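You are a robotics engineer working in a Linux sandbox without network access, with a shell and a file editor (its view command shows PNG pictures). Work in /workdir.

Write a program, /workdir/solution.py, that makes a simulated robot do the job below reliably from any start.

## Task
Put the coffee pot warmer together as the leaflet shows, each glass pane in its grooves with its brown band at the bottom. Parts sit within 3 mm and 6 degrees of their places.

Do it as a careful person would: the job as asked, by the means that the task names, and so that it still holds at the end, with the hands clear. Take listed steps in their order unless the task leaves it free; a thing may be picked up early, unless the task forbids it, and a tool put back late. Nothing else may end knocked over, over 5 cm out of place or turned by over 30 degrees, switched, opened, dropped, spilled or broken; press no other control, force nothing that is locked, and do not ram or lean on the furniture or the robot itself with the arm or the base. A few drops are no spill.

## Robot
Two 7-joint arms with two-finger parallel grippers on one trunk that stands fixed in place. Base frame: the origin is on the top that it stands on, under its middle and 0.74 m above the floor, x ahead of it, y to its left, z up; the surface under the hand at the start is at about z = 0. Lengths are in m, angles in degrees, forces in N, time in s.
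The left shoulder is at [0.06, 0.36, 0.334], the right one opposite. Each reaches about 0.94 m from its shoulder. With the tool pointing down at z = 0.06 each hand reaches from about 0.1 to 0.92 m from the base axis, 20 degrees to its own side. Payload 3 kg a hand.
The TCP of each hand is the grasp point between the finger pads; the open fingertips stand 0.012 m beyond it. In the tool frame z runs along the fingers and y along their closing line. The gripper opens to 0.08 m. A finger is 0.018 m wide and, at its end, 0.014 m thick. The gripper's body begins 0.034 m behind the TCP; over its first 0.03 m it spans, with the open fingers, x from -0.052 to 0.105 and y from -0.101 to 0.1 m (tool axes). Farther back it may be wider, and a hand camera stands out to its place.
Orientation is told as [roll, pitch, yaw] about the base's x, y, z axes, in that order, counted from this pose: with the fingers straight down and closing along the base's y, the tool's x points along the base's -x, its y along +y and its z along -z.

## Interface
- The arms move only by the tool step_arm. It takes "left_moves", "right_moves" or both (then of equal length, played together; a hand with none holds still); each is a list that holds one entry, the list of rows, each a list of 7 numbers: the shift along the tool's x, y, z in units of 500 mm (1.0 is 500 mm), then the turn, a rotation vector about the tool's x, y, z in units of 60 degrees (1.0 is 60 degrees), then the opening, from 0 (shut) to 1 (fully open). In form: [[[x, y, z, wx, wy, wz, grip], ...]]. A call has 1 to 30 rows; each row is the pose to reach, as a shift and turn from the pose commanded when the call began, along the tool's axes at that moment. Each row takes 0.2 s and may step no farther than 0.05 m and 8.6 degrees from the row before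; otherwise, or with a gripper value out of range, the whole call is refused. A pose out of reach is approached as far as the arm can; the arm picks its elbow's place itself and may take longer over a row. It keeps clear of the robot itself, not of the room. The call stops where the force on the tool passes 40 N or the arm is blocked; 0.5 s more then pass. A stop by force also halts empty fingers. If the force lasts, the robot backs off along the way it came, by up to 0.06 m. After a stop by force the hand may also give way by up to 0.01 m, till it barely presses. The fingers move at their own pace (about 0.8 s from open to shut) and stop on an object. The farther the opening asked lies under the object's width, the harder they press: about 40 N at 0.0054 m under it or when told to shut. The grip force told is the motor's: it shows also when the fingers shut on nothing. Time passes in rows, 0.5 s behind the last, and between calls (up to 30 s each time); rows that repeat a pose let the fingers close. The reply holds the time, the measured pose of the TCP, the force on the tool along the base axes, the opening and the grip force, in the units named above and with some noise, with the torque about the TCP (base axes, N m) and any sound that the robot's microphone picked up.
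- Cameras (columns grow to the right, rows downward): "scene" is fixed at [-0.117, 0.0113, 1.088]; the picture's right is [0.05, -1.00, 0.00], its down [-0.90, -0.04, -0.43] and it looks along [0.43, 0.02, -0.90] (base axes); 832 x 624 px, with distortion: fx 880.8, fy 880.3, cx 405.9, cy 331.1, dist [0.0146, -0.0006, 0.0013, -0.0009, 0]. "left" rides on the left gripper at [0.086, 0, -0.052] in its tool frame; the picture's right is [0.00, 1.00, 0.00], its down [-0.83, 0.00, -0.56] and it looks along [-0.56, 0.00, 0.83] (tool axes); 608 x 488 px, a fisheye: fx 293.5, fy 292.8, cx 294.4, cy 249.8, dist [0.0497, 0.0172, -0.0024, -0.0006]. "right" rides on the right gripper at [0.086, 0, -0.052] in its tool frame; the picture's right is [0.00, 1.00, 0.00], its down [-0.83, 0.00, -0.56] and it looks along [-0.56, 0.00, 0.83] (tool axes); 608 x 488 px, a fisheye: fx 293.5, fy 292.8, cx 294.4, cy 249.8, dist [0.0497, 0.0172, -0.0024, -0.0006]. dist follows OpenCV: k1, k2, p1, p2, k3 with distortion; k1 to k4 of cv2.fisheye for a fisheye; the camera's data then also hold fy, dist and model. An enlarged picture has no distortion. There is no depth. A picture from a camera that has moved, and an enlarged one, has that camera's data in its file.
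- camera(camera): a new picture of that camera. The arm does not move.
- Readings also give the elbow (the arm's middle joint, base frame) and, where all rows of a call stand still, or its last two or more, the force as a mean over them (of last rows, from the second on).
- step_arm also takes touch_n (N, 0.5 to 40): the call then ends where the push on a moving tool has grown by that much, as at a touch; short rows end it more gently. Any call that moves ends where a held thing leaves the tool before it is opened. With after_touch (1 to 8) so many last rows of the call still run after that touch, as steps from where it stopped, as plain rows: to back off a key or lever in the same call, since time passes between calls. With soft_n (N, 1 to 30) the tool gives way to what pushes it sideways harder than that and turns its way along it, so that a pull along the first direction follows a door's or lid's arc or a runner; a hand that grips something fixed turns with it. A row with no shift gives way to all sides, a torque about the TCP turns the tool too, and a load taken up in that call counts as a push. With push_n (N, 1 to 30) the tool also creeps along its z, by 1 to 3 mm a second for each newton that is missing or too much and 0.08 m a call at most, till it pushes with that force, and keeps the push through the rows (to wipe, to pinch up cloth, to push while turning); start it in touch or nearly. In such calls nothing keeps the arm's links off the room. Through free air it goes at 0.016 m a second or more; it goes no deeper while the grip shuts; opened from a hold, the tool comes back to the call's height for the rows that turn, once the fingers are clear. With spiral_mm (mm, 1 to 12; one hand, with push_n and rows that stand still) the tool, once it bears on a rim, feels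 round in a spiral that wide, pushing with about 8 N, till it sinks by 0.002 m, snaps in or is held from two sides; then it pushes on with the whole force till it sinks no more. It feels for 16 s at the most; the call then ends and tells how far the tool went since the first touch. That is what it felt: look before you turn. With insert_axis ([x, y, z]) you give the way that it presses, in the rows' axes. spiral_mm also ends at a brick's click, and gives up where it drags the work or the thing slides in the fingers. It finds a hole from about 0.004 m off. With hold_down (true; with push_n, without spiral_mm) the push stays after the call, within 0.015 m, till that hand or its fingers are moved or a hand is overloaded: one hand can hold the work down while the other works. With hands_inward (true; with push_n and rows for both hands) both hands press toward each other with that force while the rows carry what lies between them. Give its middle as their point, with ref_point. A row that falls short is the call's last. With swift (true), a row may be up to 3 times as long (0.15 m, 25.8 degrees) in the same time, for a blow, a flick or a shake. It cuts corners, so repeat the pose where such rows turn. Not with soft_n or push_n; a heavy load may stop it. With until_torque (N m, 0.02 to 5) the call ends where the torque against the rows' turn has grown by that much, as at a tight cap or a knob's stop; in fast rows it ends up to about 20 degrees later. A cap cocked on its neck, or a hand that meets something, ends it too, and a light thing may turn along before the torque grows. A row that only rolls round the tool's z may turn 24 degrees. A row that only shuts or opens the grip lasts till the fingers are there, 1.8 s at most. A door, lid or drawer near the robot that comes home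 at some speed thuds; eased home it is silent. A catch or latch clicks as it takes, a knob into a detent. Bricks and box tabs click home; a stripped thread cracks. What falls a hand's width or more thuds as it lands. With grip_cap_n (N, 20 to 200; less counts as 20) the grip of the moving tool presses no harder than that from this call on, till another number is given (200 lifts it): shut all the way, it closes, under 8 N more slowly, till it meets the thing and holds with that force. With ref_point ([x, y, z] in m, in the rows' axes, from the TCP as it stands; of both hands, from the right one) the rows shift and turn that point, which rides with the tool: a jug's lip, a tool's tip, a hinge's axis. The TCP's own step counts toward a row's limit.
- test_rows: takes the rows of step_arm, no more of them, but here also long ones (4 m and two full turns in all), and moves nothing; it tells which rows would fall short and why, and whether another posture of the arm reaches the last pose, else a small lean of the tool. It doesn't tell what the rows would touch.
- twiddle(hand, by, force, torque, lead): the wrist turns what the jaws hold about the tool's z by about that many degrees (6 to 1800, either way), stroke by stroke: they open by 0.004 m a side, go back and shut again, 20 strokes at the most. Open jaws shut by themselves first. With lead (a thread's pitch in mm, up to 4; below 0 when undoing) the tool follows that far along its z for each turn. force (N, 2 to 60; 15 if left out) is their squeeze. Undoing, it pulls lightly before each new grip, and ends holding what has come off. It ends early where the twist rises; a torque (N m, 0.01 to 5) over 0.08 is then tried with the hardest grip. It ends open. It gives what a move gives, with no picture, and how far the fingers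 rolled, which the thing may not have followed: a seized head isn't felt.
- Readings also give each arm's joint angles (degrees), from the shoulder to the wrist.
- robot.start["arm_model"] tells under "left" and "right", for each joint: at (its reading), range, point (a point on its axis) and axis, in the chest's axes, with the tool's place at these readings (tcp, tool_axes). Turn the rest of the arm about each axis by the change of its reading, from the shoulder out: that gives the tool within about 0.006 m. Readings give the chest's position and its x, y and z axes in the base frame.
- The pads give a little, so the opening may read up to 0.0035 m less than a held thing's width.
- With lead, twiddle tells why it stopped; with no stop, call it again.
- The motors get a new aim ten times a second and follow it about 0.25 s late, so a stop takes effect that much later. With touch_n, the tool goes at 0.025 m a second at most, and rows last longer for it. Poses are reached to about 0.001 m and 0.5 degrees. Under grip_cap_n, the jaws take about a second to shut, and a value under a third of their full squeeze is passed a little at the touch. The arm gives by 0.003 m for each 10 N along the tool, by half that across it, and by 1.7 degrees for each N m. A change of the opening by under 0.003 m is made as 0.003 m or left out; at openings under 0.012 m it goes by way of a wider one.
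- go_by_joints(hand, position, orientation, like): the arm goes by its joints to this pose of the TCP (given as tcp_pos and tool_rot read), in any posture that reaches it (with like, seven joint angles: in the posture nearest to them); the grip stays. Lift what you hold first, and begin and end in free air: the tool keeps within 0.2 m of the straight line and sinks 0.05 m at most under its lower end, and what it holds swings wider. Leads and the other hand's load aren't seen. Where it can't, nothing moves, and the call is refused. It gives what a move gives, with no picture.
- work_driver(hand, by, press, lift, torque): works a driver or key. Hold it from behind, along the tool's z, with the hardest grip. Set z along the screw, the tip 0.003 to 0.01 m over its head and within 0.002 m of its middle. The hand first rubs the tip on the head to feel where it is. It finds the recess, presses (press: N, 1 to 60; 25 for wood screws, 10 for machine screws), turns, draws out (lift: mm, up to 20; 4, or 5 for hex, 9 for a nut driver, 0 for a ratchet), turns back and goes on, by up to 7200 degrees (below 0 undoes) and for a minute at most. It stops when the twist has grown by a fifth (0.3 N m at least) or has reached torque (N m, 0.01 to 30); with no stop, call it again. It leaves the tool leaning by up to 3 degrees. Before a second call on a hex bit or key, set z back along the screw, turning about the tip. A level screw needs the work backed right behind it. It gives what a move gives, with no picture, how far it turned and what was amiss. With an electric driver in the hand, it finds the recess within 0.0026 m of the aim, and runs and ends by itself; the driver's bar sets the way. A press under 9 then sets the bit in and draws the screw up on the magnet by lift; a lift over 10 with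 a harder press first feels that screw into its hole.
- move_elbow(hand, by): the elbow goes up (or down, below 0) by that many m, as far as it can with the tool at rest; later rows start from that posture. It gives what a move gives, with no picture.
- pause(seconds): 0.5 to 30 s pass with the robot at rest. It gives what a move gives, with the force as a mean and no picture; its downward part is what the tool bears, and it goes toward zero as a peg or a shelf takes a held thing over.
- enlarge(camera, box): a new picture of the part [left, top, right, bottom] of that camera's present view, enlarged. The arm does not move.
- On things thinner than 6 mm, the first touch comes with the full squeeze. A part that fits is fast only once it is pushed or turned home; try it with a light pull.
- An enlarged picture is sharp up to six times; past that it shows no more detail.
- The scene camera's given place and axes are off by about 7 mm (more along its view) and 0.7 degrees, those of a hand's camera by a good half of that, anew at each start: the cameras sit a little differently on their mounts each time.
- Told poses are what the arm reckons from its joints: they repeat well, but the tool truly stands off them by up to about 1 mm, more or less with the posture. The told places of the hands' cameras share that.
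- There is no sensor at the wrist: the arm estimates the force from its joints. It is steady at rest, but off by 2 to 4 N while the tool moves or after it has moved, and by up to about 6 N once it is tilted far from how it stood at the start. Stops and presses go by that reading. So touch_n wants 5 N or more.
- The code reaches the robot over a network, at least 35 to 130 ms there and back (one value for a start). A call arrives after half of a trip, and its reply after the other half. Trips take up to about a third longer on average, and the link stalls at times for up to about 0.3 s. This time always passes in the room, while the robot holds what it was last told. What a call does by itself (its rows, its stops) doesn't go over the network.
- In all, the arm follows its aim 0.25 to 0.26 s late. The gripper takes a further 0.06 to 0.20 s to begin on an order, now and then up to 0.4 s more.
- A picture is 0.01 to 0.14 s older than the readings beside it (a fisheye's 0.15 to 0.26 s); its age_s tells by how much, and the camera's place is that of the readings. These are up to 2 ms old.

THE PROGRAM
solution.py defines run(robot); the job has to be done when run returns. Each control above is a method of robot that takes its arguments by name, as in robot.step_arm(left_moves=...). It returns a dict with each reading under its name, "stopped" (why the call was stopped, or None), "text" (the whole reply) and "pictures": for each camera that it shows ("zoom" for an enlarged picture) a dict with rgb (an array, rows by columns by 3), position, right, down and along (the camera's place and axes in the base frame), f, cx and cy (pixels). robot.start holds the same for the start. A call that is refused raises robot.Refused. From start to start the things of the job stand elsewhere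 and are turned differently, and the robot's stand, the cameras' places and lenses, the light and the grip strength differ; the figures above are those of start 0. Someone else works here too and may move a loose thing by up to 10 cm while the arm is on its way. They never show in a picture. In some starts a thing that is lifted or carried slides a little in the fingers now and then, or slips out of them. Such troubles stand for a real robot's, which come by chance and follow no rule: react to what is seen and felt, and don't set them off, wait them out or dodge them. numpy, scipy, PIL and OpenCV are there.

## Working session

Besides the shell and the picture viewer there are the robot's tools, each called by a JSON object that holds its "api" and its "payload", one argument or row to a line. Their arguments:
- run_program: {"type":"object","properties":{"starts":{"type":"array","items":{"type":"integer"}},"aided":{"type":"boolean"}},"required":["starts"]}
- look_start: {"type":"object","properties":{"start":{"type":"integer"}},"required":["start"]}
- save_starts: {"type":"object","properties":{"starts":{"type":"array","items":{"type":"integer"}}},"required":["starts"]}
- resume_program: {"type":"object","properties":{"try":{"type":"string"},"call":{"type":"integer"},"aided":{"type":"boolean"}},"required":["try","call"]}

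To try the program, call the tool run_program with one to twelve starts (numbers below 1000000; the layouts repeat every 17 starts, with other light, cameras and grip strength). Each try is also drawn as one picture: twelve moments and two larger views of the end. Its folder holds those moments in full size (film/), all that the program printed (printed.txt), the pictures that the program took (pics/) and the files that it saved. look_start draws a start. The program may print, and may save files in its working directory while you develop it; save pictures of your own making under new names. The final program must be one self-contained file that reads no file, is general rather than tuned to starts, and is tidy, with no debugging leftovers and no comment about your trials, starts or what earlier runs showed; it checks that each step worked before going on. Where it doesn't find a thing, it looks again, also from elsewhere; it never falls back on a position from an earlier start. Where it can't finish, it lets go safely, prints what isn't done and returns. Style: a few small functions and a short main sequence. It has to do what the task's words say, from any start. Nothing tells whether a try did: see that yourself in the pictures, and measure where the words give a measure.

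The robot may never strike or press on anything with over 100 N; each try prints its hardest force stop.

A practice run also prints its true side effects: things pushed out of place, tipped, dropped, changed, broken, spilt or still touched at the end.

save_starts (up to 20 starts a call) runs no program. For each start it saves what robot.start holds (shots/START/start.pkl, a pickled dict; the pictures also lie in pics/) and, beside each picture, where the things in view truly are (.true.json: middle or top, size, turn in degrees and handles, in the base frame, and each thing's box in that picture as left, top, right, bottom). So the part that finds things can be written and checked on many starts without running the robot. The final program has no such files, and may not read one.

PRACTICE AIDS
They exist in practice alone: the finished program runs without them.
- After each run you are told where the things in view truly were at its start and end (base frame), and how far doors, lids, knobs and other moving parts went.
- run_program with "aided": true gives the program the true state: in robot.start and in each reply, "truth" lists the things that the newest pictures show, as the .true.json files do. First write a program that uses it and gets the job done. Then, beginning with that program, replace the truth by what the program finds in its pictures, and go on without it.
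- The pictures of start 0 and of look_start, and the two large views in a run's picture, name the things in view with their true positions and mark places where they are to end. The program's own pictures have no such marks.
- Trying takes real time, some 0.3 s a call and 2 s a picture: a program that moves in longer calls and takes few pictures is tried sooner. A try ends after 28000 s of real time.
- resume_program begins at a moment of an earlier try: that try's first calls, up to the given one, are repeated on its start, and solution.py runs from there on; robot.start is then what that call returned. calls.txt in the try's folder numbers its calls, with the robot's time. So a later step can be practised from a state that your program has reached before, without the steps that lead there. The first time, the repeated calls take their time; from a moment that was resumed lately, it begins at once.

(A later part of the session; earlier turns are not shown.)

```bash
cd /workdir; cat src/2_vision.py
```

```text
# ------------------------------------------------------------------ vision

DIRECTIONS = 12
COLOURS = {
    'any': lambda warm, green, light: light > -9,
    'brown': lambda warm, green, light: (warm > .3) & (warm < 1.1) & (light < .1),
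    'beech': lambda warm, green, light: (warm > .5) & (warm < 1.15) & (light > -.3),
    'brass': lambda warm, green, light: (warm > .7) | (warm > .1) & (light > .45),
    'orange': lambda warm, green, light: (warm > .7) & (green < -.25),
    'green': lambda warm, green, light: (green > .05) & (warm + green > .2),
    'white': lambda warm, green, light: (warm > .1) & (warm < .6) & (light > -.1),
}


def camera_pose(picture):
    turn = Rotation.from_matrix(np.c_[picture['right'], picture['down'], picture['along']])
    return pose(*np.array(picture['position']) * 1000, *turn.as_rotvec(degrees=True))


class View:
    """A pinhole picture from a hand camera, with maps of its edges and colours."""

    def __init__(self, picture, arm):
        self.told = camera_pose(picture)
        self.f, self.centre = picture['f'], np.array([picture['cx'], picture['cy']])
        self.arm, self.hand = arm, Thing('hand', boxes=hand_boxes(arm.width)[:6], at=arm.tool)
        self.rgb = cv2.GaussianBlur(picture['rgb'].astype(np.float32), (0, 0), .9)
        self.image = self.rgb * 100 / np.clip(np.median(self.rgb), 50, 130)
        self.size = np.array(self.rgb.shape[1::-1])
        self.gaps, self.masks = self.edge_maps(), {}

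    @property
    def camera(self):
        return self.told @ self.arm.mount

    def edge_maps(self):
        """For each direction, the distance of every pixel from an edge that runs that way."""
        dx, dy = (cv2.Sobel(self.image, cv2.CV_32F, *order) for order in ((1, 0), (0, 1)))
        grain = max(1.7 * np.median(np.hypot(dx, dy).max(2)), 12)
        edges = cv2.Canny(dx.astype(np.int16), dy.astype(np.int16), grain, 2 * grain, L2gradient=True) > 0
        way = np.arctan2(2 * (dx * dy).sum(2), (dx * dx - dy * dy).sum(2)) + np.pi
        along = [np.cos(way - 2 * np.pi * k / DIRECTIONS) > .8 for k in range(DIRECTIONS)]
        gaps = [cv2.distanceTransform(np.uint8(~(edges & a)), cv2.DIST_L2, 3) for a in along]
        return np.minimum(gaps, 250).astype(np.uint8)

    def project(self, points):
        """The pixels of the points, and the mm that a pixel spans at each."""
        p = placed(inv(self.camera), points)
        scale = np.maximum(p[..., 2], 1) / self.f
        return p[..., :2] / scale[..., None] + self.centre, scale

    def pixel(self, uv):
        """Array indices of the pixels, and which of them lie in the picture."""
        index = np.clip(uv + .5, 3, self.size - 4).astype(int)
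        return (index[..., 1], index[..., 0]), (abs(index - uv) < 1).all(-1)

    def sees(self, points, things, skin=.2):
        seen = self.pixel(self.project(points)[0])[1]
        for thing in [self.hand, *things]:
            seen[seen] = ~thing.hides(points[seen], self.camera[:3, 3], skin)
        return seen

    def colour_vote(self, points, colour):
        """1 where the colour (judged against the table's) is at a point, -1 where not, 0 outside the picture."""
        if colour not in self.masks:
            r, g, b = np.log((self.rgb + 4) / self.arm.table_colour).transpose(2, 0, 1)
            self.masks[colour] = cv2.dilate(np.uint8(COLOURS[colour](r - b, g - r, (r + g + b) / 3)), np.ones((5, 5)))
        index, inside = self.pixel(self.project(points)[0])
        return inside * np.where(self.masks[colour][index], 1, -1)

    def edge_hits(self, edges, poses, slack):
        """For each pose, how many edge samples meet a picture edge and how many are in the picture."""
        uv, scale = self.project(placed(poses, edges[:, :3]))
        step = self.project(placed(poses, edges[:, :3] + edges[:, 3:]))[0] - uv
        way = np.rint(np.arctan2(step[..., 1], step[..., 0]) * DIRECTIONS / np.pi).astype(int) % DIRECTIONS
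        index, inside = self.pixel(uv)
        hits = np.clip(1 - (self.gaps[(way, *index)] / (slack / scale + 1)) ** 2, 0, 1)
        return np.array([(hits * inside).sum(-1), inside.sum(-1)])

    def level_edges(self, points):
        """From 0 to 1: how clearly a short level edge shows at each point."""
        slope = norm(cv2.blur(cv2.Sobel(self.image, cv2.CV_32F, 0, 1, scale=.125), (7, 1)), axis=2)
        ridge = np.maximum(slope - cv2.blur(slope, (1, 11)), 0) ** 2
        index, inside = self.pixel(self.project(points)[0])
        return np.where(inside, maximum_filter1d(ridge / (ridge + 2.25), 3, axis=0)[index], .2)

    def edge_points(self, edges, at, slack):
        """The picture's edge next to each sample: its pixel, its normal, a weight and the slack in pixels."""
        uv, scale = self.project(placed(at, edges[:, :3]))
        along = self.project(placed(at, edges[:, :3] + edges[:, 3:]))[0] - uv
        along /= norm(along, axis=1, keepdims=True) + 1e-9
        normal, spread = along[:, ::-1] * (1, -1), np.clip(slack / scale, 1, 10)[:, None]
        reach = int(2.5 * spread.max()) + 3
        steps = np.arange(-reach, reach + 1)
        across = uv[:, None] + steps[:, None] * normal[:, None]
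        profile = np.mean([cv2.remap(self.image, np.float32(across + k * along[:, None]), None, cv2.INTER_CUBIC)
                           for k in (-2, 0, 2)], 0)
        slope = norm(profile[:, 2:] - profile[:, :-2], axis=2)
        before, here, after = slope[:, :-2], slope[:, 1:-1], slope[:, 2:]
        peak = (here >= after) & (here > before)
        offset = steps[2:-2] + peak * (after - before) / np.maximum(4 * here - 2 * after - 2 * before, 1e-6)
        weight = peak * here ** 2 / (here ** 2 + 64) * np.exp(-.5 * (offset / spread) ** 2)
        best = np.arange(len(uv)), weight.argmax(1)
        return uv + offset[best][:, None] * normal, normal, weight[best], spread[:, 0]


def visible_edges(thing, view, others):
    return thing.edges[view.sees(thing.points(), [thing, *others])]


def rank(poses, edges, views, slack, samples):
    """The poses, sorted by the share of the edges that the pictures bear out."""
    edges, scores = edges[np.linspace(0, len(edges) - 1, samples).astype(int)], []
    for part in np.array_split(poses, len(poses) // 4000 + 1):
        hits, count = sum(view.edge_hits(edges, part, slack) for view in views)
        scores.append(hits / (count + .3 * samples))
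    return poses[np.argsort(-np.concatenate(scores), kind='stable')]


def fit(thing, view, others, play):
    """Fits the thing's pose to the picture, each freedom within about its play.

    Gives the pose and its support: the share of the thing's visible edges that were found.
    """
    x = np.zeros(6)
    for slack in (1, .7, .5, .35, .25, .15, .15):
        trials = shifted(thing.at, x + np.eye(7, 6, -1) * .01)
        edges = visible_edges(thing.put(trials[0]), view, others)
        if len(edges) < 12:
            return thing.at, 0
        found, normal, weight, spread = view.edge_points(edges, trials[0], slack)
        miss = ((found - view.project(placed(trials, edges[:, :3]))[0]) * normal).sum(-1) * weight ** .5 / spread
        slopes = np.r_[(miss[0] - miss[1:]).T / .01, np.eye(6) / play]
        x += np.linalg.lstsq(slopes, np.r_[miss[0], -x / play], rcond=None)[0]
    return shifted(thing.at, x), weight.sum() / (len(weight) + 10)


def settle(thing, view, others, reach, play):
    """The best pose within reach (in each freedom) of the thing's, and its support."""
    edges, at, reach = visible_edges(thing, view, others), thing.at, np.array(reach, float)
    while len(edges) and reach[:3].max() > 1:
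        shifts = grid(*[np.linspace(-r, r, 7 if r else 1) for r in reach])
        shifts = shifts[np.argsort(norm(shifts, axis=1))]
        at = rank(shifted(at, shifts), edges, [view], reach[:3].max() / 3, 150)[0]
        reach /= 2
    return fit(thing.put(at), view, others, play)


def finger_slips(n=4000):
    """Moves of a part in the fingers (along the pads, down, a tilt) and their odds: it stays, slides or pivots."""
    random = np.random.default_rng(0)
    moves = [random.normal(0, spread, (n, 3)) + np.outer(random.random(n), (0, slide, 0))
             for spread, slide in (((1, 1, .35), 0), ((1, 1, .5), 20), ((3, 3, 5), 6))]
    return np.vstack(moves), np.repeat((.8, .15, .05), n)


def find_in_fingers(part, view):
    """The pose of a held part that may have slipped since it was taken, and its support."""
    sideways = np.array((.01, 1, .01, .5, .01, .01 if part.tubes else .5))
    part, tool = part.put(fit(part, view, [], sideways)[0]), view.hand.at
    moved = lambda move: raised(tool @ pose(move[..., 0], ry=move[..., 2]) @ inv(tool) @ part.at, -move[..., 1])
    edges, (moves, odds) = visible_edges(part, view, []), finger_slips()
    across = edges[abs(edges[:, 4]) > .9, :3]
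    odds = odds * np.exp(.75 * view.level_edges(placed(moved(moves), across[::len(across) // 41 + 1])).sum(1))
    median = [values[order][np.searchsorted(np.cumsum(odds[order]), odds.sum() / 2)]
              for values, order in zip(moves.T, np.argsort(moves.T))]
    move = np.average(moves, 0, odds * (norm(moves - median, axis=1) < 3) + 1e-12)
    return fit(part.put(moved(move)), view, [], (1, 1, 1, 1, 1, .01) if part.tubes else sideways)


def by_its_mark(plate, view):
    """Of the two poses in which a flat plate has the same outline, the one that its band or notch bears out."""
    poses = plate.at, plate.at @ pose(z=plate.boxes[0][:, 2].sum(), ry=180)
    return max(poses, key=lambda at: view.edge_points(plate.mark, at, 1)[2].mean())


def colour_share(thing, views, others):
    """The share of the thing's spots that show its colour; of a thing that lies, spots on its face are taken."""
    spots = placed(thing.at, thing.spots * (1, 1, .3 if thing.lies() else 1))
    votes = np.array([view.colour_vote(spots, thing.colour) * view.sees(spots, others, -3) for view in views])
    return min((votes > 0).any(0).sum() / max(votes.any(0).sum(), len(spots) * .5), 1)


def guesses(thing, views, others, area):
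    """Poses in the area (rows of x and y) where the thing's colour and outline show, best first."""
    anchors = np.c_[area, np.full(len(area), placed(thing.at, thing.spots)[0, 2])]
    likely = np.zeros(len(anchors), bool)
    for view in views:
        match = view.colour_vote(anchors, thing.colour) > 0
        likely[match] |= view.sees(anchors[match], others, -3)
    rest = pose(*-placed(thing.at, thing.spots)[0, :2]) @ thing.at
    yaws = np.arange(0, 180 if thing.lies() else 1, 8) if thing.tubes else np.arange(0, 360, 4)
    poses = (pose(*anchors[likely, :2].T)[:, None] @ pose(rz=yaws) @ rest).reshape(-1, 4, 4)
    for spot, sign in [*product(thing.spots[1:4], [1]), *product(thing.beyond, [-1])]:
        points = placed(poses, np.array([spot]))[:, 0]
        poses = poses[sign * sum(view.colour_vote(points, thing.colour) for view in views) >= 0]
    points = thing.points()
    hidden = [thing.hides(points, thing.at[:3, 3] + eye) for eye in grid((-200, 200), (-200, 200), (500,))]
    outline = thing.edges[np.sum(hidden, 0) < 2]
    poses = rank(poses, outline, views, 4, 20)[:8000]
    poses = poses[clearance(placed(poses, thing.spots), others) > 3]
    return rank(poses, outline, views, 3, 100)


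def search(thing, views, others, area):
    """Looks for the thing all over the area; gives the best pose and its support."""
    rivals = [other for other in others if other.name != thing.stand]
    poses, best = guesses(thing, views, rivals, area), (thing.at, 0)
    for stand in others:
        if stand not in rivals and thing.at[2, 3] > 5:
            poses = poses[stand.distance(poses[:, :3, 3]) < 20]
    reach, play = thing.freedoms(5, 0, 0, 3, 0), thing.freedoms(3, .3, .1, 3, .3)
    for _ in range(10):
        if not len(poses):
            break
        guess = thing.put(poses[0])
        shown = np.array([len(visible_edges(guess, view, others)) for view in views]) ** 2 + 1e-6
        fits = [settle(guess, view, others, reach, play) for view in views]
        support = np.array([found[1] for found in fits])
        at = fits[np.argmax(support * shown)][0]
        share = colour_share(thing.put(at), views, rivals)
        best = max(best, (at, np.average(support, weights=shown) * share), key=itemgetter(1))
        poses = poses[norm(poses[:, :2, 3] - poses[0, :2, 3], axis=1) > 9]
    return best


def mount_error(views, poses):
    """The change of the camera's mount that makes all views show the base at one place, and that place."""
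    corners = grid((-70, 70), (-50, 50), (0, 84))
    cameras = np.array([view.camera for view in views])

    def misfit(x):
        seen = placed(cameras @ pose(*x[:6]) @ inv(cameras) @ poses, corners)
        return np.r_[(seen - placed(pose(x[6], x[7], rz=x[8]), corners)).ravel(), x[:6] * (.05, .05, .05, .5, .5, .5)]

    x = least_squares(misfit, np.r_[np.zeros(6), twist(poses[0])[[0, 1, 5]]], loss='soft_l1', f_scale=.3).x
    return pose(*x[:6]), pose(x[6], x[7], rz=x[8])
```

```bash
cd /workdir; cat src/1_geometry.py
```

```text
"""Puts the coffee pot warmer together with the two arms and their hand cameras.

Lengths are in mm and angles in degrees. A pose is a 4x4 matrix; a part's own frame has its
origin in the middle of its foot, x along its length and z up.
"""
from collections import Counter
from contextlib import suppress
from dataclasses import dataclass, field, replace
from itertools import chain, islice, product
from operator import attrgetter, itemgetter

import cv2
import numpy as np
from numpy.linalg import inv, norm
from scipy.ndimage import maximum_filter1d
from scipy.optimize import least_squares
from scipy.spatial.transform import Rotation


class Trouble(Exception):
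    """A step that did not work."""


# ------------------------------------------------------------------ geometry

def pose(x=0, y=0, z=0, rx=0, ry=0, rz=0):
    """A shift and a rotation vector as a pose; arrays give a stack of poses."""
    values = np.stack(np.broadcast_arrays(x, y, z, rx, ry, rz), -1).astype(float)
    rows = values.reshape(-1, 6)
    T = np.tile(np.eye(4), (len(rows), 1, 1))
    T[:, :3, :3] = Rotation.from_rotvec(rows[:, 3:], degrees=True).as_matrix()
    T[:, :3, 3] = rows[:, :3]
    return T.reshape(values.shape[:-1] + (4, 4))


def twist(T):
    """The shift and rotation vector of a pose."""
    return np.concatenate([T[..., :3, 3], Rotation.from_matrix(T[..., :3, :3]).as_rotvec(degrees=True)], -1)


def raised(T, height):
    return pose(z=height) @ T


def level(T, z):
    """The pose stood upright at that height."""
    return pose(*T[:2, 3], z, rz=np.degrees(np.arctan2(T[1, 0], T[0, 0])))


def shifted(T, moves):
    """The pose after moves (rows of a shift and a turn) that are told in its upright frame."""
    upright = level(T, T[2, 3])
    return upright @ pose(*moves.T) @ inv(upright) @ T


def placed(T, points):
    return points @ T[..., :3, :3].swapaxes(-1, -2) + T[..., None, :3, 3]


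def grid(*axes):
    return np.stack(np.meshgrid(*axes, indexing='ij'), -1).reshape(-1, len(axes))


def box(x, y, z):
    """A box as its low and high corner; a single number is a half width."""
    return np.sort(np.array([(-s, s) if np.isscalar(s) else s for s in (x, y, z)], float).T, 0)


def line(a, b, step=3):
    """Samples of an edge: each is a point and the edge's direction there."""
    a, b = np.array(a, float), np.array(b, float)
    n = int(np.ceil(norm(b - a) / step))
    return np.c_[a + np.outer(np.arange(n) + .5, b - a) / n, np.tile((b - a) / norm(b - a), (n, 1))]


def loop(corners, step=3):
    return np.vstack([line(a, b, step) for a, b in zip(corners, np.roll(corners, -1, 0))])


def rectangle(x, y, z, step=3):
    return loop([(x, y, z), (-x, y, z), (-x, -y, z), (x, -y, z)], step)


def ring(r, z, x=0, y=0, n=60):
    a = np.arange(n) * 2 * np.pi / n
    return np.c_[x + r * np.cos(a), y + r * np.sin(a), np.full(n, z), -np.sin(a), np.cos(a), 0 * a]


def fourfold(edges=(), boxes=()):
    """Edges and boxes with their mirror images in x and y."""
    signs = np.array(list(product((1, -1), (1, -1), (1,))))
    return ([e * np.tile(s, 2) for e in edges for s in signs],
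            [np.sort(b * s, 0) for b in boxes for s in signs])


@dataclass(eq=False)
class Thing:
    """The shape and look of a thing, and its pose."""
    name: str
    edges: list = ()
    boxes: list = ()
    tubes: list = ()              # inner and outer radius, foot and top
    colour: str = 'any'
    spots: list = ((0, 0, 0),)    # points that have its colour
    beyond: list = ()             # points beside it that have not
    mark: list = ()               # edges that tell its foot from its top
    rests: list = (pose(),)       # how it may stand or lie, the usual way first
    stand: str = ''               # what bears it in the rests above the table
    berth: float = 10             # the room that a passing hand leaves it
    sway: float = 0               # how far it may lean where it stands
    at: np.ndarray = field(default_factory=pose)

    def __post_init__(self):
        self.edges = np.vstack([np.zeros((0, 6)), *self.edges])
        self.spots = np.array(self.spots, float)

    def put(self, at):
        return replace(self, edges=[self.edges], at=at)

    def points(self):
        return placed(self.at, self.edges[:, :3])

    def offset(self, at):
        """How far the thing's edges would move, at the most, if it went to that pose."""
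        return norm(self.put(at).points() - self.points(), axis=1).max()

    def hulls(self):
        return [*self.boxes, *[box(r1, r1, (z0, z1)) for _, r1, z0, z1 in self.tubes]]

    def lies(self):
        return self.at[2, 2] < .6

    def slants(self):
        return bool(self.sway) and .25 < abs(self.at[2, 2]) < .92

    def freedoms(self, shift, lift, tilt, turn, sway):
        """Amounts along the table, upward, of tilt and of turn as the six freedoms of `shifted`."""
        if self.lies():
            return shift, shift, lift, tilt, tilt, turn
        return shift, shift, lift, tilt + sway * self.sway, tilt, tilt if self.tubes else turn

    def lift_over(self, points):
        """How far each set of points has to rise to pass over the thing."""
        upright = inv(level(self.at, 0))
        x, y, z = np.moveaxis(placed(upright, points), -1, 0)
        hulls = np.sort(placed(upright @ self.at, np.array(self.hulls())), 1) + [[-self.berth], [self.berth]]
        return np.max([((x > low[0]) & (x < high[0]) & (y > low[1]) & (y < high[1])) * (high[2] - z)
                       for low, high in hulls], (0, -1))

    def distance(self, points):
        """How far the points are from the thing: zero inside it, and only roughly beyond 20 mm."""
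        corners = np.vstack(self.hulls())
        p = placed(inv(self.at), points.reshape(-1, 3))
        distance = norm(p - np.clip(p, corners.min(0), corners.max(0)), axis=1)
        p = p[distance < 20]
        r, z = np.hypot(p[:, 0], p[:, 1]), p[:, 2]
        gaps = [norm(p - np.clip(p, low, high), axis=1) for low, high in self.boxes]
        gaps += [np.hypot(r - np.clip(r, r0, r1), z - np.clip(z, z0, z1)) for r0, r1, z0, z1 in self.tubes]
        distance[distance < 20] = np.min(gaps, 0)
        return distance.reshape(points.shape[:-1])

    def hides(self, points, eye, skin=.2):
        """Which of the points the thing hides from the eye."""
        hidden = np.zeros(len(points), bool)
        p = placed(inv(self.at), points)
        ray = placed(inv(self.at), eye[None]) - p + 1e-7
        for low, high in self.boxes:
            a, b = (low + skin - p) / ray, (high - skin - p) / ray
            hidden |= np.minimum(np.maximum(a, b).min(1), 1) > np.maximum(np.minimum(a, b).max(1), 0)
        for r0, r1, z0, z1 in self.tubes:
            t0, t1 = np.sort(np.clip([(z0 + skin - p[:, 2]) / ray[:, 2], (z1 - skin - p[:, 2]) / ray[:, 2]], 0, 1), 0)
            nearest = np.clip(-(p * ray)[:, :2].sum(1) / (ray[:, :2] ** 2).sum(1), t0, t1)
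            r = [norm((p + t[:, None] * ray)[:, :2], axis=1) for t in (nearest, t0, t1)]
            hidden |= (t1 > t0) & (r[0] < r1 - skin) & (np.maximum(r[1], r[2]) > r0 + skin)
        return hidden


def clearance(points, things):
    """The least distance between the things and each set of points."""
    return np.min([np.full(points.shape[:-2], np.inf), *[thing.distance(points).min(-1) for thing in things]], 0)


# ------------------------------------------------------------------ the things of the job

def make_base():
    post = np.array([(73, 53), (57, 53), (57, 47.6), (61.5, 47.6), (61.5, 42.4), (57, 42.4), (57, 37),
                     (62.4, 37), (62.4, 41.5), (67.6, 41.5), (67.6, 37), (73, 37)])
    edges, boxes = fourfold(
        [loop(np.c_[post, np.full(12, 84)], 2), loop(np.c_[post, np.full(12, 14)], 4),
         *[line((*post[k], 14), (*post[k], 84), 6) for k in (0, 1, 2, 5, 6, 7, 10, 11)],
         line((0, 61, 14), (78, 61, 14)), line((81, 0, 14), (81, 58, 14)),
         line((0, 61, 0), (78, 61, 0), 6), line((81, 0, 0), (81, 58, 0), 6)],
        [box((57, 73), (47.6, 53), (0, 84)), box((67.6, 73), (37, 53), (0, 84)), box((61.5, 73), (41.5, 53), (0, 84)),
         box((57, 62.4), (37, 42.4), (0, 84)), box((63.7, 70.3), (43.7, 50.3), (84, 93.2))])
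    return Thing('base', edges + [ring(23.9, 14)], boxes + [box(81, 61, (0, 14))],
                 colour='brown', spots=[(35, 0, 14), (-35, 0, 14), (0, 40, 14), (0, -40, 14)])


def make_frame():
    inner = np.array([(0, 48), (3, 48), (3, 36), (56, 36), (56, 3), (68, 3), (68, 0)])
    edges, boxes = fourfold(
        [*[line((*a, 16), (*b, 16), 2) for a, b in zip(inner, inner[1:])], ring(4.1, 16, 67, 47, 16),
         line((0, 55, 16), (73, 55, 16)), line((75, 0, 16), (75, 53, 16)),
         line((0, 55, 0), (73, 55, 0), 5), line((75, 0, 0), (75, 53, 0), 5),
         line((0, 36, 0), (56, 36, 0), 5), line((56, 0, 0), (56, 36, 0), 5)],
        [box((-1, 75), (36, 55), (0, 16)), box((56, 75), (-1, 55), (0, 16))])
    return Thing('frame', edges, boxes, colour='brown',
                 spots=[(30, 45, 16), (-30, -45, 16), (65, -20, 16), (-65, 20, 16)])


def make_plate(name, outline, mark, half, **looks):
    """An upright pane or bar from its outline and its mark in x and z, and half its thickness."""
    (x, z), foot = np.max(outline, 0), np.min(outline, 0)[1]
    edges = [loop([(a, y, b) for a, b in outline], 2) for y in (half, -half)]
    edges += [line((a, -1.2, b), (a, 1.2, b), .3) for a, b in outline]
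    mark = [line((a, half, b), (c, half, d), 1) for (a, b), (c, d) in zip(mark, mark[1:])]
    return Thing(name, edges, [box(x, half, (foot, z))], mark=np.vstack(mark), **looks,
                 spots=[(k * x, 0, z) for k in (.2, -.2, .8, -.8, .5, -.5)], beyond=[(x + 9, 0, z), (-x - 9, 0, z)])


def make_pane(name, x, colour):
    """A pane stands or sways in a slot, leans on the next pane, or lies on the stand, half off it or on the table."""
    return make_plate(name, [(x, .1), (x, 67.9), (-x, 67.9), (-x, .1)], [(x, 13.5), (-x, 13.5)], 2, colour=colour,
                      stand='pane stand', sway=7, rests=pose(z=(6, 6, 18, 22, 27, 2), rx=(0, 6, 40, 90, 111, 90)))


def make_bar(name, x, notched, plain):
    """A bar stands on its edge, or lies on its stand or on the table."""
    notch = notched + np.sign(plain - notched) * 9.4
    side = [(3.1, notch), (3.1, notched), (x, notched), (x, plain)]
    outline = side + [(-a, b) for a, b in side[::-1]]
    return make_plate(name, outline, outline[-2:] + outline[:2], 2.3, colour='brass',
                      stand='bar stand', rests=pose(z=(0, 16.3, 2.3), rx=(0, 90, 90)))


def make_leaflet():
    edges = [line((-210, -96, 1), (210, -96, 1), 8), *[line((x, -96, 1), (x, 0, 134), 8) for x in (-210, 210)]]
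    steps = [box(210, (y, 96), (0, (y + 96) * 1.38)) for y in range(-93, 96, 9)]
    spots = [(x, -94, 4) for x in (0, -100, 100, -195, 195)]
    return Thing('leaflet', edges, steps, colour='white', spots=spots, berth=40)


def make_things():
    slots = [line((x, -35, 14), (x, 35, 14)) for x in (-23, -17, 17, 23)]
    round_spots = lambda r, z: [(r, 0, z), (-r, 0, z), (0, r, z), (0, -r, z)]
    things = [
        make_base(), make_frame(), make_leaflet(),
        Thing('bar stand', [rectangle(38, 35, 14), *slots],
              [box(x, 35, (0, 14)) for x in ((-38, -23), 17, (23, 38))],
              colour='beech', spots=[(0, 0, 14), (31, 20, 14), (-31, -20, 14)]),
        *[make_pane(f'long pane {k}', 60.9, 'orange') for k in (1, 2)],
        *[make_pane(f'short pane {k}', 40.9, 'green') for k in (1, 2)],
        Thing('cup', [ring(23, 12), ring(21, 12), ring(19.9, 10.75), ring(22.8, 0)],
              tubes=[(21, 22.8, 0, 12), (19.9, 22.8, 0, 10.75), (-1, 22.8, 0, 4)],
              colour='brass', spots=round_spots(18, 9)),
        Thing('tealight', [ring(19, 16), ring(19, 0, n=30)], tubes=[(-1, 19, 0, 16)],
              colour='white', spots=round_spots(11, 16)),
        make_bar('long bar', 67.3, 17.8, .2), make_bar('short bar', 47.3, .2, 17.8),
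        Thing('chimney', [ring(23.6, 45.3), *[ring(26.6, z) for z in (1, 5, 41, 45.1)]],
              tubes=[(23.6, 26.3, 0, 45.4)], spots=[(0, 0, 46)], rests=[pose(), pose(z=26.3, rx=90)])]
    return {thing.name: thing for thing in things}


def make_pane_stand(panes):
    """The stand under the four panes."""
    at = panes[0].at.copy()
    at[:3, 3] = np.mean([pane.at[:3, 3] for pane in panes], 0) * (1, 1, 0)
    return Thing('pane stand', boxes=[box(32, 76, (0, 20))], at=at)


def make_robot(margin=0):
    """The pole and the two arms' columns."""
    column = Thing('column', boxes=[box((-150, 15), 95, (0, 20))],
                   tubes=[(-1, 88 + margin, 0, 60), (-1, 75 + 1.8 * margin, 0, 145), (-1, 65 + margin / 2, 0, 250),
                          (-1, 98, 250, 420)])
    return [Thing('pole', boxes=[box((-200, 75), 30, (70, 140))], tubes=[(-1, 52, 0, 330)]),
            column.put(pose(60, 360)), column.put(pose(60, -360))]


def hand_boxes(opening):
    """The hand in the tool frame: six boxes for the fingers, then the body, the camera and the wrist."""
    y = opening / 2
    fingers = [box(9, s * np.array(span), z) for s in (1, -1)
               for span, z in (((y, y + 14), (-8, 12)), ((y + 1, y + 21), (-18, -8)), ((y + 2, y + 27), (-34, -18)))]
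    body = [box(22, 102, (-110, -34)), box(31, 102, (-110, -55)), box((72, 108), 15, (-88, -53)),
            box((30, 80), 8, (-100, -66)), box((-53, 0), 18, (-86, -47)), box(46, 46, (-290, -110))]
    return fingers + body


def make_hand(opening):
    """The hand as a thing that the other hand has to keep clear of."""
    boxes = hand_boxes(opening)
    return Thing('hand', boxes=[*boxes[:6], *np.add(boxes[6:], [[-4], [4]])])


def hand_points(opening):
    """Points on the hand's surface, in the tool frame."""
    points = []
    for low, high in hand_boxes(opening):
        spacing = 6 if high[2] > -20 else 12 if high[2] > -100 else 23
        p = grid(*[np.linspace(a, b, int((b - a) / spacing) + 2) for a, b in zip(low, high)])
        points.append(p[((p == low) | (p == high)).any(1)])
    return np.vstack(points)
```

```bash
cd /workdir; cat src/3_arm.py src/4_plan.py
```

```text
# ------------------------------------------------------------------ one arm

DOWN = pose(ry=180)
HEADROOM = 126
JITTER = np.repeat((.2, .1), 3)


def subdivide(waypoints, step, turn=8):
    poses = []
    for a, b in zip(waypoints, waypoints[1:]):
        change = twist(inv(a) @ b)
        n = int(max(norm(change[:3]) / step, norm(change[3:]) / turn)) + 1
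        poses.extend(a @ pose(*np.outer(change, np.arange(1, n + 1) / n)))
    return np.array(poses)


class Arm:
    """An arm with its gripper and camera. `aim` is the commanded pose of the tool, `tool` the measured one."""

    def __init__(self, robot, side, things):
        self.robot, self.side, self.things, self.sign = robot, side, things, 1 if side == 'left' else -1
        self.model = {key: np.array(value) for key, value in robot.start['arm_model'][side].items()}
        self.chest = np.array(robot.start['chest position'])
        self.shoulder = (self.model['point'][0] + self.chest)[:2] * 1000
        self.read(robot.start)
        self.aim, self.opening = self.tool, 80
        self.lens = robot.start['pictures'][side]
        self.eye = inv(self.tool) @ camera_pose(self.lens)
        self.mount, self.table_colour = pose(), None

    def read(self, reply):
        self.tool = pose(*np.array(reply[f'{self.side}_tcp_pos']) * 1000)
        turn = Rotation.from_euler('xyz', reply[f'{self.side}_tool_rot'], degrees=True)
        self.tool[:3, :3] = turn.as_matrix() @ DOWN[:3, :3]
        self.width = reply[f'{self.side}_gripper_width'] * 1000
        self.joints = np.array(reply[f'{self.side}_joint angles'])
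        self.force = norm(reply[f'{self.side}_contact_force'])
        return reply

    def forward(self, joints):
        """The tool poses for rows of joint angles, and each joint's point and axis."""
        T, points, axes = pose(np.zeros(len(joints))), [], []
        for angle, point, axis in zip((joints - self.model['at']).T, self.model['point'], self.model['axis']):
            point = (point + self.chest) * 1000
            points.append(placed(T, point[None])[:, 0])
            axes.append(T[:, :3, :3] @ axis)
            T = T @ pose(*point, *np.outer(axis, angle)) @ pose(*-point)
        tool = pose(*(self.model['tcp'] + self.chest) * 1000)
        tool[:3, :3] = self.model['tool_axes'].T
        return T @ tool, np.stack(points, 1), np.stack(axes, 1)

    def inverse(self, poses):
        """Joint angles with the elbow on top, and how far they stay from the joints' ends."""
        poses = poses.reshape(-1, 4, 4)
        joints, free = np.tile([0., 10, 0, 125, 0, 60, 0], (len(poses), 1)), [0, 1, 3, 4, 5, 6]
        out = poses[:, :2, 3] - self.shoulder
        joints[:, 0] = np.degrees(np.arctan2(out[:, 1], out[:, 0])) * self.model['axis'][0, 2]
        for _ in range(20):
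            T, points, axes = self.forward(joints)
            miss = np.c_[(poses - T)[:, :3, 3], 5 * twist(poses @ inv(T))[:, 3:]]
            slopes = np.dstack([np.radians(np.cross(axes, T[:, None, :3, 3] - points)), 5 * axes])[:, free]
            change = np.linalg.solve(slopes @ slopes.swapaxes(1, 2) + .03 * np.eye(6), slopes @ miss[..., None])
            joints[:, free] += np.clip(change[..., 0], -30, 30)
        joints[:, 6] = (joints[:, 6] + 225) % 360 - 225
        low, high = self.model['range'].T
        margin = np.minimum(np.minimum(joints - low, high - joints).min(1), joints[:, 3] - 38)
        return joints, np.where(norm(miss, axis=1) < 1, margin, -90)

    def rows(self, poses):
        steps, last = twist(inv(self.aim) @ poses), np.zeros(3)
        for turn in steps[:, 3:]:
            turn[:] = last = min(turn, turn * (1 - 360 / (norm(turn) + 1e-9)), key=lambda w: norm(w - last))
        rows = np.c_[steps[:, :3] / 500, steps[:, 3:] / 60, np.full(len(steps), self.opening / 80)]
        return {f'{self.side}_moves': [rows.tolist()]}

    def move(self, *waypoints, step=40, **limits):
        """Goes along straight lines; False if the tool was stopped or fell short."""
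        poses = subdivide([self.aim, *waypoints], step)
        for part in np.array_split(poses, len(poses) // 30 + 1):
            stopped = self.read(self.robot.step_arm(**self.rows(part), **limits))['stopped']
            way = subdivide([self.aim, *part], .2, .2) if stopped else part[-1:]
            misses = norm(twist(inv(way) @ self.tool), axis=1)
            pressing = not stopped and self.force > 8 and misses.min() < 15
            self.aim = way[misses.argmin()] if misses.min() < 5 or pressing else self.tool
            if stopped or misses.min() >= 5:
                return False
        return True

    def held_up(self):
        return self.tool[2, 3] - self.aim[2, 3]

    def reaches(self, waypoints):
        try:
            return 'fall short' not in self.robot.test_rows(**self.rows(np.array(waypoints)))['text']
        except self.robot.Refused:
            return False

    def crowding(self, poses):
        """From 0 to 1: how near the wrist is to the other arm's shoulder."""
        wrist = poses[:, :2, 3] - 180 * poses[:, :2, 2]
        return np.clip((300 - norm(wrist - self.shoulder * (1, -1), axis=1)) / 100, 0, 1)

    def drawn_in(self, T):
        """The pose moved high up and to a radius at which the arm can swing round freely."""
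        out = T[:2, 3] - self.shoulder
        return pose(*out * (np.clip(norm(out), 330, 430) / norm(out) - 1), max(300 - T[2, 3], 0)) @ T

    def travel(self, goal):
        """Takes the empty hand over the things to the goal."""
        return self.move(*self.route(self.aim, goal, hand_points(self.width), self.things.values()), goal)

    def swing(self, goal):
        """Goes high above the table by the joints, ending with the elbow on top."""
        via = goal
        if norm((goal - self.aim)[:3, 3]) > 30:
            via = self.drawn_in(goal)
            self.travel(self.drawn_in(self.aim))
        if self.tool[2, 3] < 230:
            return False
        turn = Rotation.from_matrix((via @ DOWN)[:3, :3]).as_euler('xyz', degrees=True)
        try:
            self.read(self.robot.go_by_joints(hand=self.side, position=(via[:3, 3] / 1000).tolist(),
                                              orientation=turn.tolist(), like=self.inverse(via)[0][0].tolist()))
        except self.robot.Refused:
            return False
        self.aim = via if norm(twist(inv(via) @ self.tool)) < 5 else self.tool
        return self.aim is goal or self.aim is via and self.move(goal)

    def park(self):
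        spot = pose(-40, 735 * self.sign, 340, rz=105 * self.sign) @ DOWN
        if norm(twist(inv(spot) @ self.tool)) > 5 and not self.swing(spot):
            self.travel(spot)

    def turn_aside(self):
        """Turns the hand about the plumb line, toward the middle of the wrist's range."""
        turn = 75 * np.sign(self.model['range'][6].mean() - self.joints[6])
        self.move(pose(*self.aim[:3, 3], rz=turn) @ pose(*-self.aim[:3, 3]) @ self.aim)

    def route(self, start, goal, points, things):
        """Waypoints from above the start to above the goal, round the shoulder and with the points
        (tool frame) over the things."""
        share, ends = np.linspace(0, 1, 41)[:, None], np.array([start, goal])
        out, joints = ends[:, :2, 3] - self.shoulder, self.inverse(ends)[0]
        polar = np.c_[np.arctan2(out[:, 1], out[:, 0]), norm(out, axis=1), ends[:, 2, 3]]
        bearing, radius, height = (polar[0] + share * (polar[1] - polar[0])).T
        radius += (420 - radius) * np.sin(np.pi * share[:, 0]) * min(np.ptp(bearing) ** 2, 1)
        way = self.forward(joints[0] + share * (joints[1] - joints[0]))[0]
        way[:, :3, 3] = np.c_[self.shoulder + radius[:, None] * np.c_[np.cos(bearing), np.sin(bearing)], height]
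        way[[0, -1]] = ends
        swept = placed(way, points)
        needed = maximum_filter1d(np.max([0 * height, *[thing.lift_over(swept) for thing in things]], 0), 9)
        wanted = np.maximum(HEADROOM * (1 - self.crowding(way)), 30) - swept[..., 2].min(1)
        return raised(way, np.maximum(needed, wanted))[::4]

    def grip(self, opening):
        """Moves the fingers and waits till they stand still."""
        self.opening = opening
        for _ in range(4):
            before = self.width
            self.read(self.robot.step_arm(**self.rows(np.array([self.aim] * 2))))
            if abs(self.width - before) < .5:
                break

    def raise_elbow(self):
        if abs(self.joints[2]) > 20:
            with suppress(self.robot.Refused):
                self.read(self.robot.move_elbow(hand=self.side, by=.2))

    def look(self, points):
        """A sharp picture that frames the points, as far as the lens takes them in."""
        self.read(self.robot.pause(seconds=.5))
        drift = twist(inv(self.aim) @ self.tool)
        self.aim = self.aim @ pose(*drift - np.clip(drift / 2, -JITTER, JITTER))
        p = placed(inv(self.tool @ self.eye @ self.mount), points)
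        across = norm(p[:, :2], axis=1, keepdims=True) + 1e-9
        angle = np.minimum(np.arctan2(across, p[:, 2:]), 1)
        uv = p[:, :2] / across * angle * (1 + self.lens['dist'][0] * angle ** 2) * self.lens['f']
        uv = np.clip(uv, -195, 195) + (self.lens['cx'], self.lens['cy'])
        middle, half = (uv.min(0) + uv.max(0)) / 2, np.maximum(np.ptp(uv, axis=0) / 2 + 12, 70)
        middle = np.clip(middle, half, self.lens['rgb'].shape[1::-1] - half)
        frame = [*map(int, middle - half), *map(int, middle + half)]
        view = View(self.robot.enlarge(camera=self.side, box=frame)['pictures']['zoom'], self)
        if self.table_colour is None:
            self.table_colour = np.median(view.rgb.reshape(-1, 3), 0) + 4
        return view


# ------------------------------------------------------------------ choosing a grasp

LEANS = (0, 12, -12, 24, 35, 45, 55, -24, -35)
ALL_LEANS = tuple(range(-42, 67, 6))
KEEP_OUT = make_robot(16)


@dataclass(eq=False)
class Step:
    """A step of the leaflet: where the part goes on the base and how it may be held."""
    part: str
    goal: np.ndarray
    depth: float      # from where the part begins to enter down to its seat
    width: float      # of the part between the fingers
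    opening: float
    holds: list       # x and y of the fingers on the part, and the height of their tips
    guide: str = 'base'
    drop: float = 0   # it is let go this far above its seat
    leans: tuple = LEANS
    spins: tuple = (0, 180)   # turns about its z that leave the part as it was
    skews: tuple = (0,)       # by which the closing fingers may turn the part
    sways: tuple = (0,)       # by which they may tip it in its slot
    rest: np.ndarray = field(default_factory=pose)   # the part's pose in which the holds are told

    def held_as(self, rest, holds, width, opening, leans=(0,)):
        """The step with just these holds on the part in that rest."""
        return Step(self.part, self.goal, self.depth, width, opening, holds, leans=leans, spins=(0,), rest=rest)


def holds_along(reach, tips):
    return [(x * reach, 0, tip) for tip in tips for x in sorted(np.linspace(-1, 1, 11), key=abs)]


ROUND = dict(leans=LEANS[:5], spins=tuple(np.arange(0, 360, 7.5)))
PANE = dict(depth=70, width=4, opening=22, sways=(0, 6, -6),
            holds=[(x, 0, tip) for tip in (51, 56) for x in (0, 12, -12, 25, -25)])
BAR = dict(width=5, opening=28, guide='frame', skews=(0, 13, -13, 25, -25, 40, -40))
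STEPS = [
    Step('cup', pose(z=10.4), 3.6, 46, 59, [(0, 0, 2.2), (0, 0, 5.3)], **ROUND),
    Step('tealight', pose(z=14.4), 8, 38, 51, [(0, 0, 2.2), (0, 0, 8.5)], 'cup', drop=1, **ROUND),
    Step('chimney', pose(z=14), 14.5, 52.8, 66, [(0, 0, 28)], 'cup', **ROUND),
    Step('long pane 1', pose(0, 45, 14), **PANE),
    Step('long pane 2', pose(0, -45, 14), **PANE),
    Step('short pane 1', pose(65, 0, 14, rz=90), **PANE),
    Step('short pane 2', pose(-65, 0, 14, rz=90), **PANE),
    Step('frame', pose(z=84), 9.2, 19, 32, [(x, 45.5, 2.5) for x in (0, 20, -20)], leans=LEANS[:5]),
    Step('long bar', pose(z=90), 10, holds=holds_along(62, (3, 9)), **BAR),
    Step('short bar', pose(z=90, rz=90), 18, holds=holds_along(42, (3, 9)), **BAR)]


@dataclass(eq=False)
class Plan:
    """The tool takes the part at part.at @ spin @ grasp and sets it down at goal @ grasp."""
    cost: float
    arm: Arm
    spin: np.ndarray
    grasp: np.ndarray
    goal: np.ndarray


def grasps(step, flips):
    """Tool poses in the part's frame, how the closing fingers turn the part, and a cost for each."""
    hold, flip, lean, skew, sway = grid(np.arange(len(step.holds)), flips, step.leans, step.skews, step.sways).T
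    holds = np.array(step.holds)[hold]
    (x, y, tip), sin, cos = holds.T, np.sin(np.radians(lean)), np.cos(np.radians(lean))
    tools = inv(step.rest) @ pose(x, y, tip + 12 * cos + 9 * abs(sin), rz=flip) @ pose(3 * sin, ry=lean) @ DOWN
    from_camera = np.maximum(x * np.where(flip, 1, -1), 0)
    costs = norm((holds - holds[0]) / (12, 12, 5), axis=1) + (abs(lean) + from_camera) / 5 + abs(skew) / 4 + abs(sway)
    return tools, pose(x, y, rx=sway, rz=skew) @ pose(-x, -y), costs


def strain(arms, tools, points, things):
    """For each arm and tool pose, a cost for nearness to things and to the joints' ends; inf if it won't do."""
    poses = tools.reshape(-1, 4, 4)
    margins = np.array([arm.inverse(np.r_[poses, raised(poses, 115)])[1].reshape(2, -1).min(0) for arm in arms])
    crowding = np.array([arm.crowding(poses) for arm in arms])
    costs = np.where(margins > 3, 25 / np.clip(margins, 1, 30) + 4 * crowding, np.inf)
    usable = np.isfinite(costs).any(0)
    hand = placed(poses[usable], points)
    intruding = sum((thing.distance(hand) < 4).sum(-1) for thing in KEEP_OUT)
    costs[:, usable] += np.where(intruding < 60, 4 * intruding ** .5, np.inf)
    for weight, least, floor, group in ((15, 4, 4, points[:, 2] < -30), (5, 1.2, -3, points[:, 2] >= -30)):
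        room = np.minimum(clearance(hand[:, group], things), 15) * (hand[:, group, 2].min(1) > floor)
        costs[:, usable] += np.where(room > least, weight / (room + .1), np.inf)
    return costs.reshape(len(arms), *tools.shape[:-2])


def plans(arms, step, part, goal, things):
    """Yields the ways to take the part among the things and to set it at the goal, best first."""
    spins, all_grasps = pose(rz=step.spins), grasps(step, (0,) if part.tubes else (0, 180))
    order, points, found = np.argsort(all_grasps[2], kind='stable'), hand_points(step.opening), []
    shut = hand_points(step.width)
    open_and_shut = np.r_[points, shut[shut[:, 2] > -20]]
    for batch in np.array_split(order, len(order) * len(spins) // 200 + 1):
        tools, skews, costs = (values[batch] for values in all_grasps)
        turns = spins @ skews[:, None]
        jammed = (skews[:, None, 0, 1] != 0) & (clearance(placed(part.at @ turns, part.edges[:, :3]), things) < 2)
        taking = np.where(jammed, np.inf, strain(arms, part.at @ turns @ tools[:, None], points, things))
        if np.isfinite(taking).any():
            setting = strain(arms, raised(goal, step.drop) @ spins @ tools[:, None], open_and_shut, things)
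            total = costs[:, None] + taking + setting.min(2, keepdims=True)
            found += [Plan(total[a, g, s], arms[a], turns[g, s], tools[g], goal @ spins[setting[a, g].argmin()])
                      for a, g, s in np.argwhere(np.isfinite(total))]
        found.sort(key=attrgetter('cost'))
        while found and found[0].cost < costs[-1] + 6:
            yield found.pop(0)
    yield from found


def least_cost(options):
    return min([plan.cost for plan in islice(options, 1)], default=np.inf)
```

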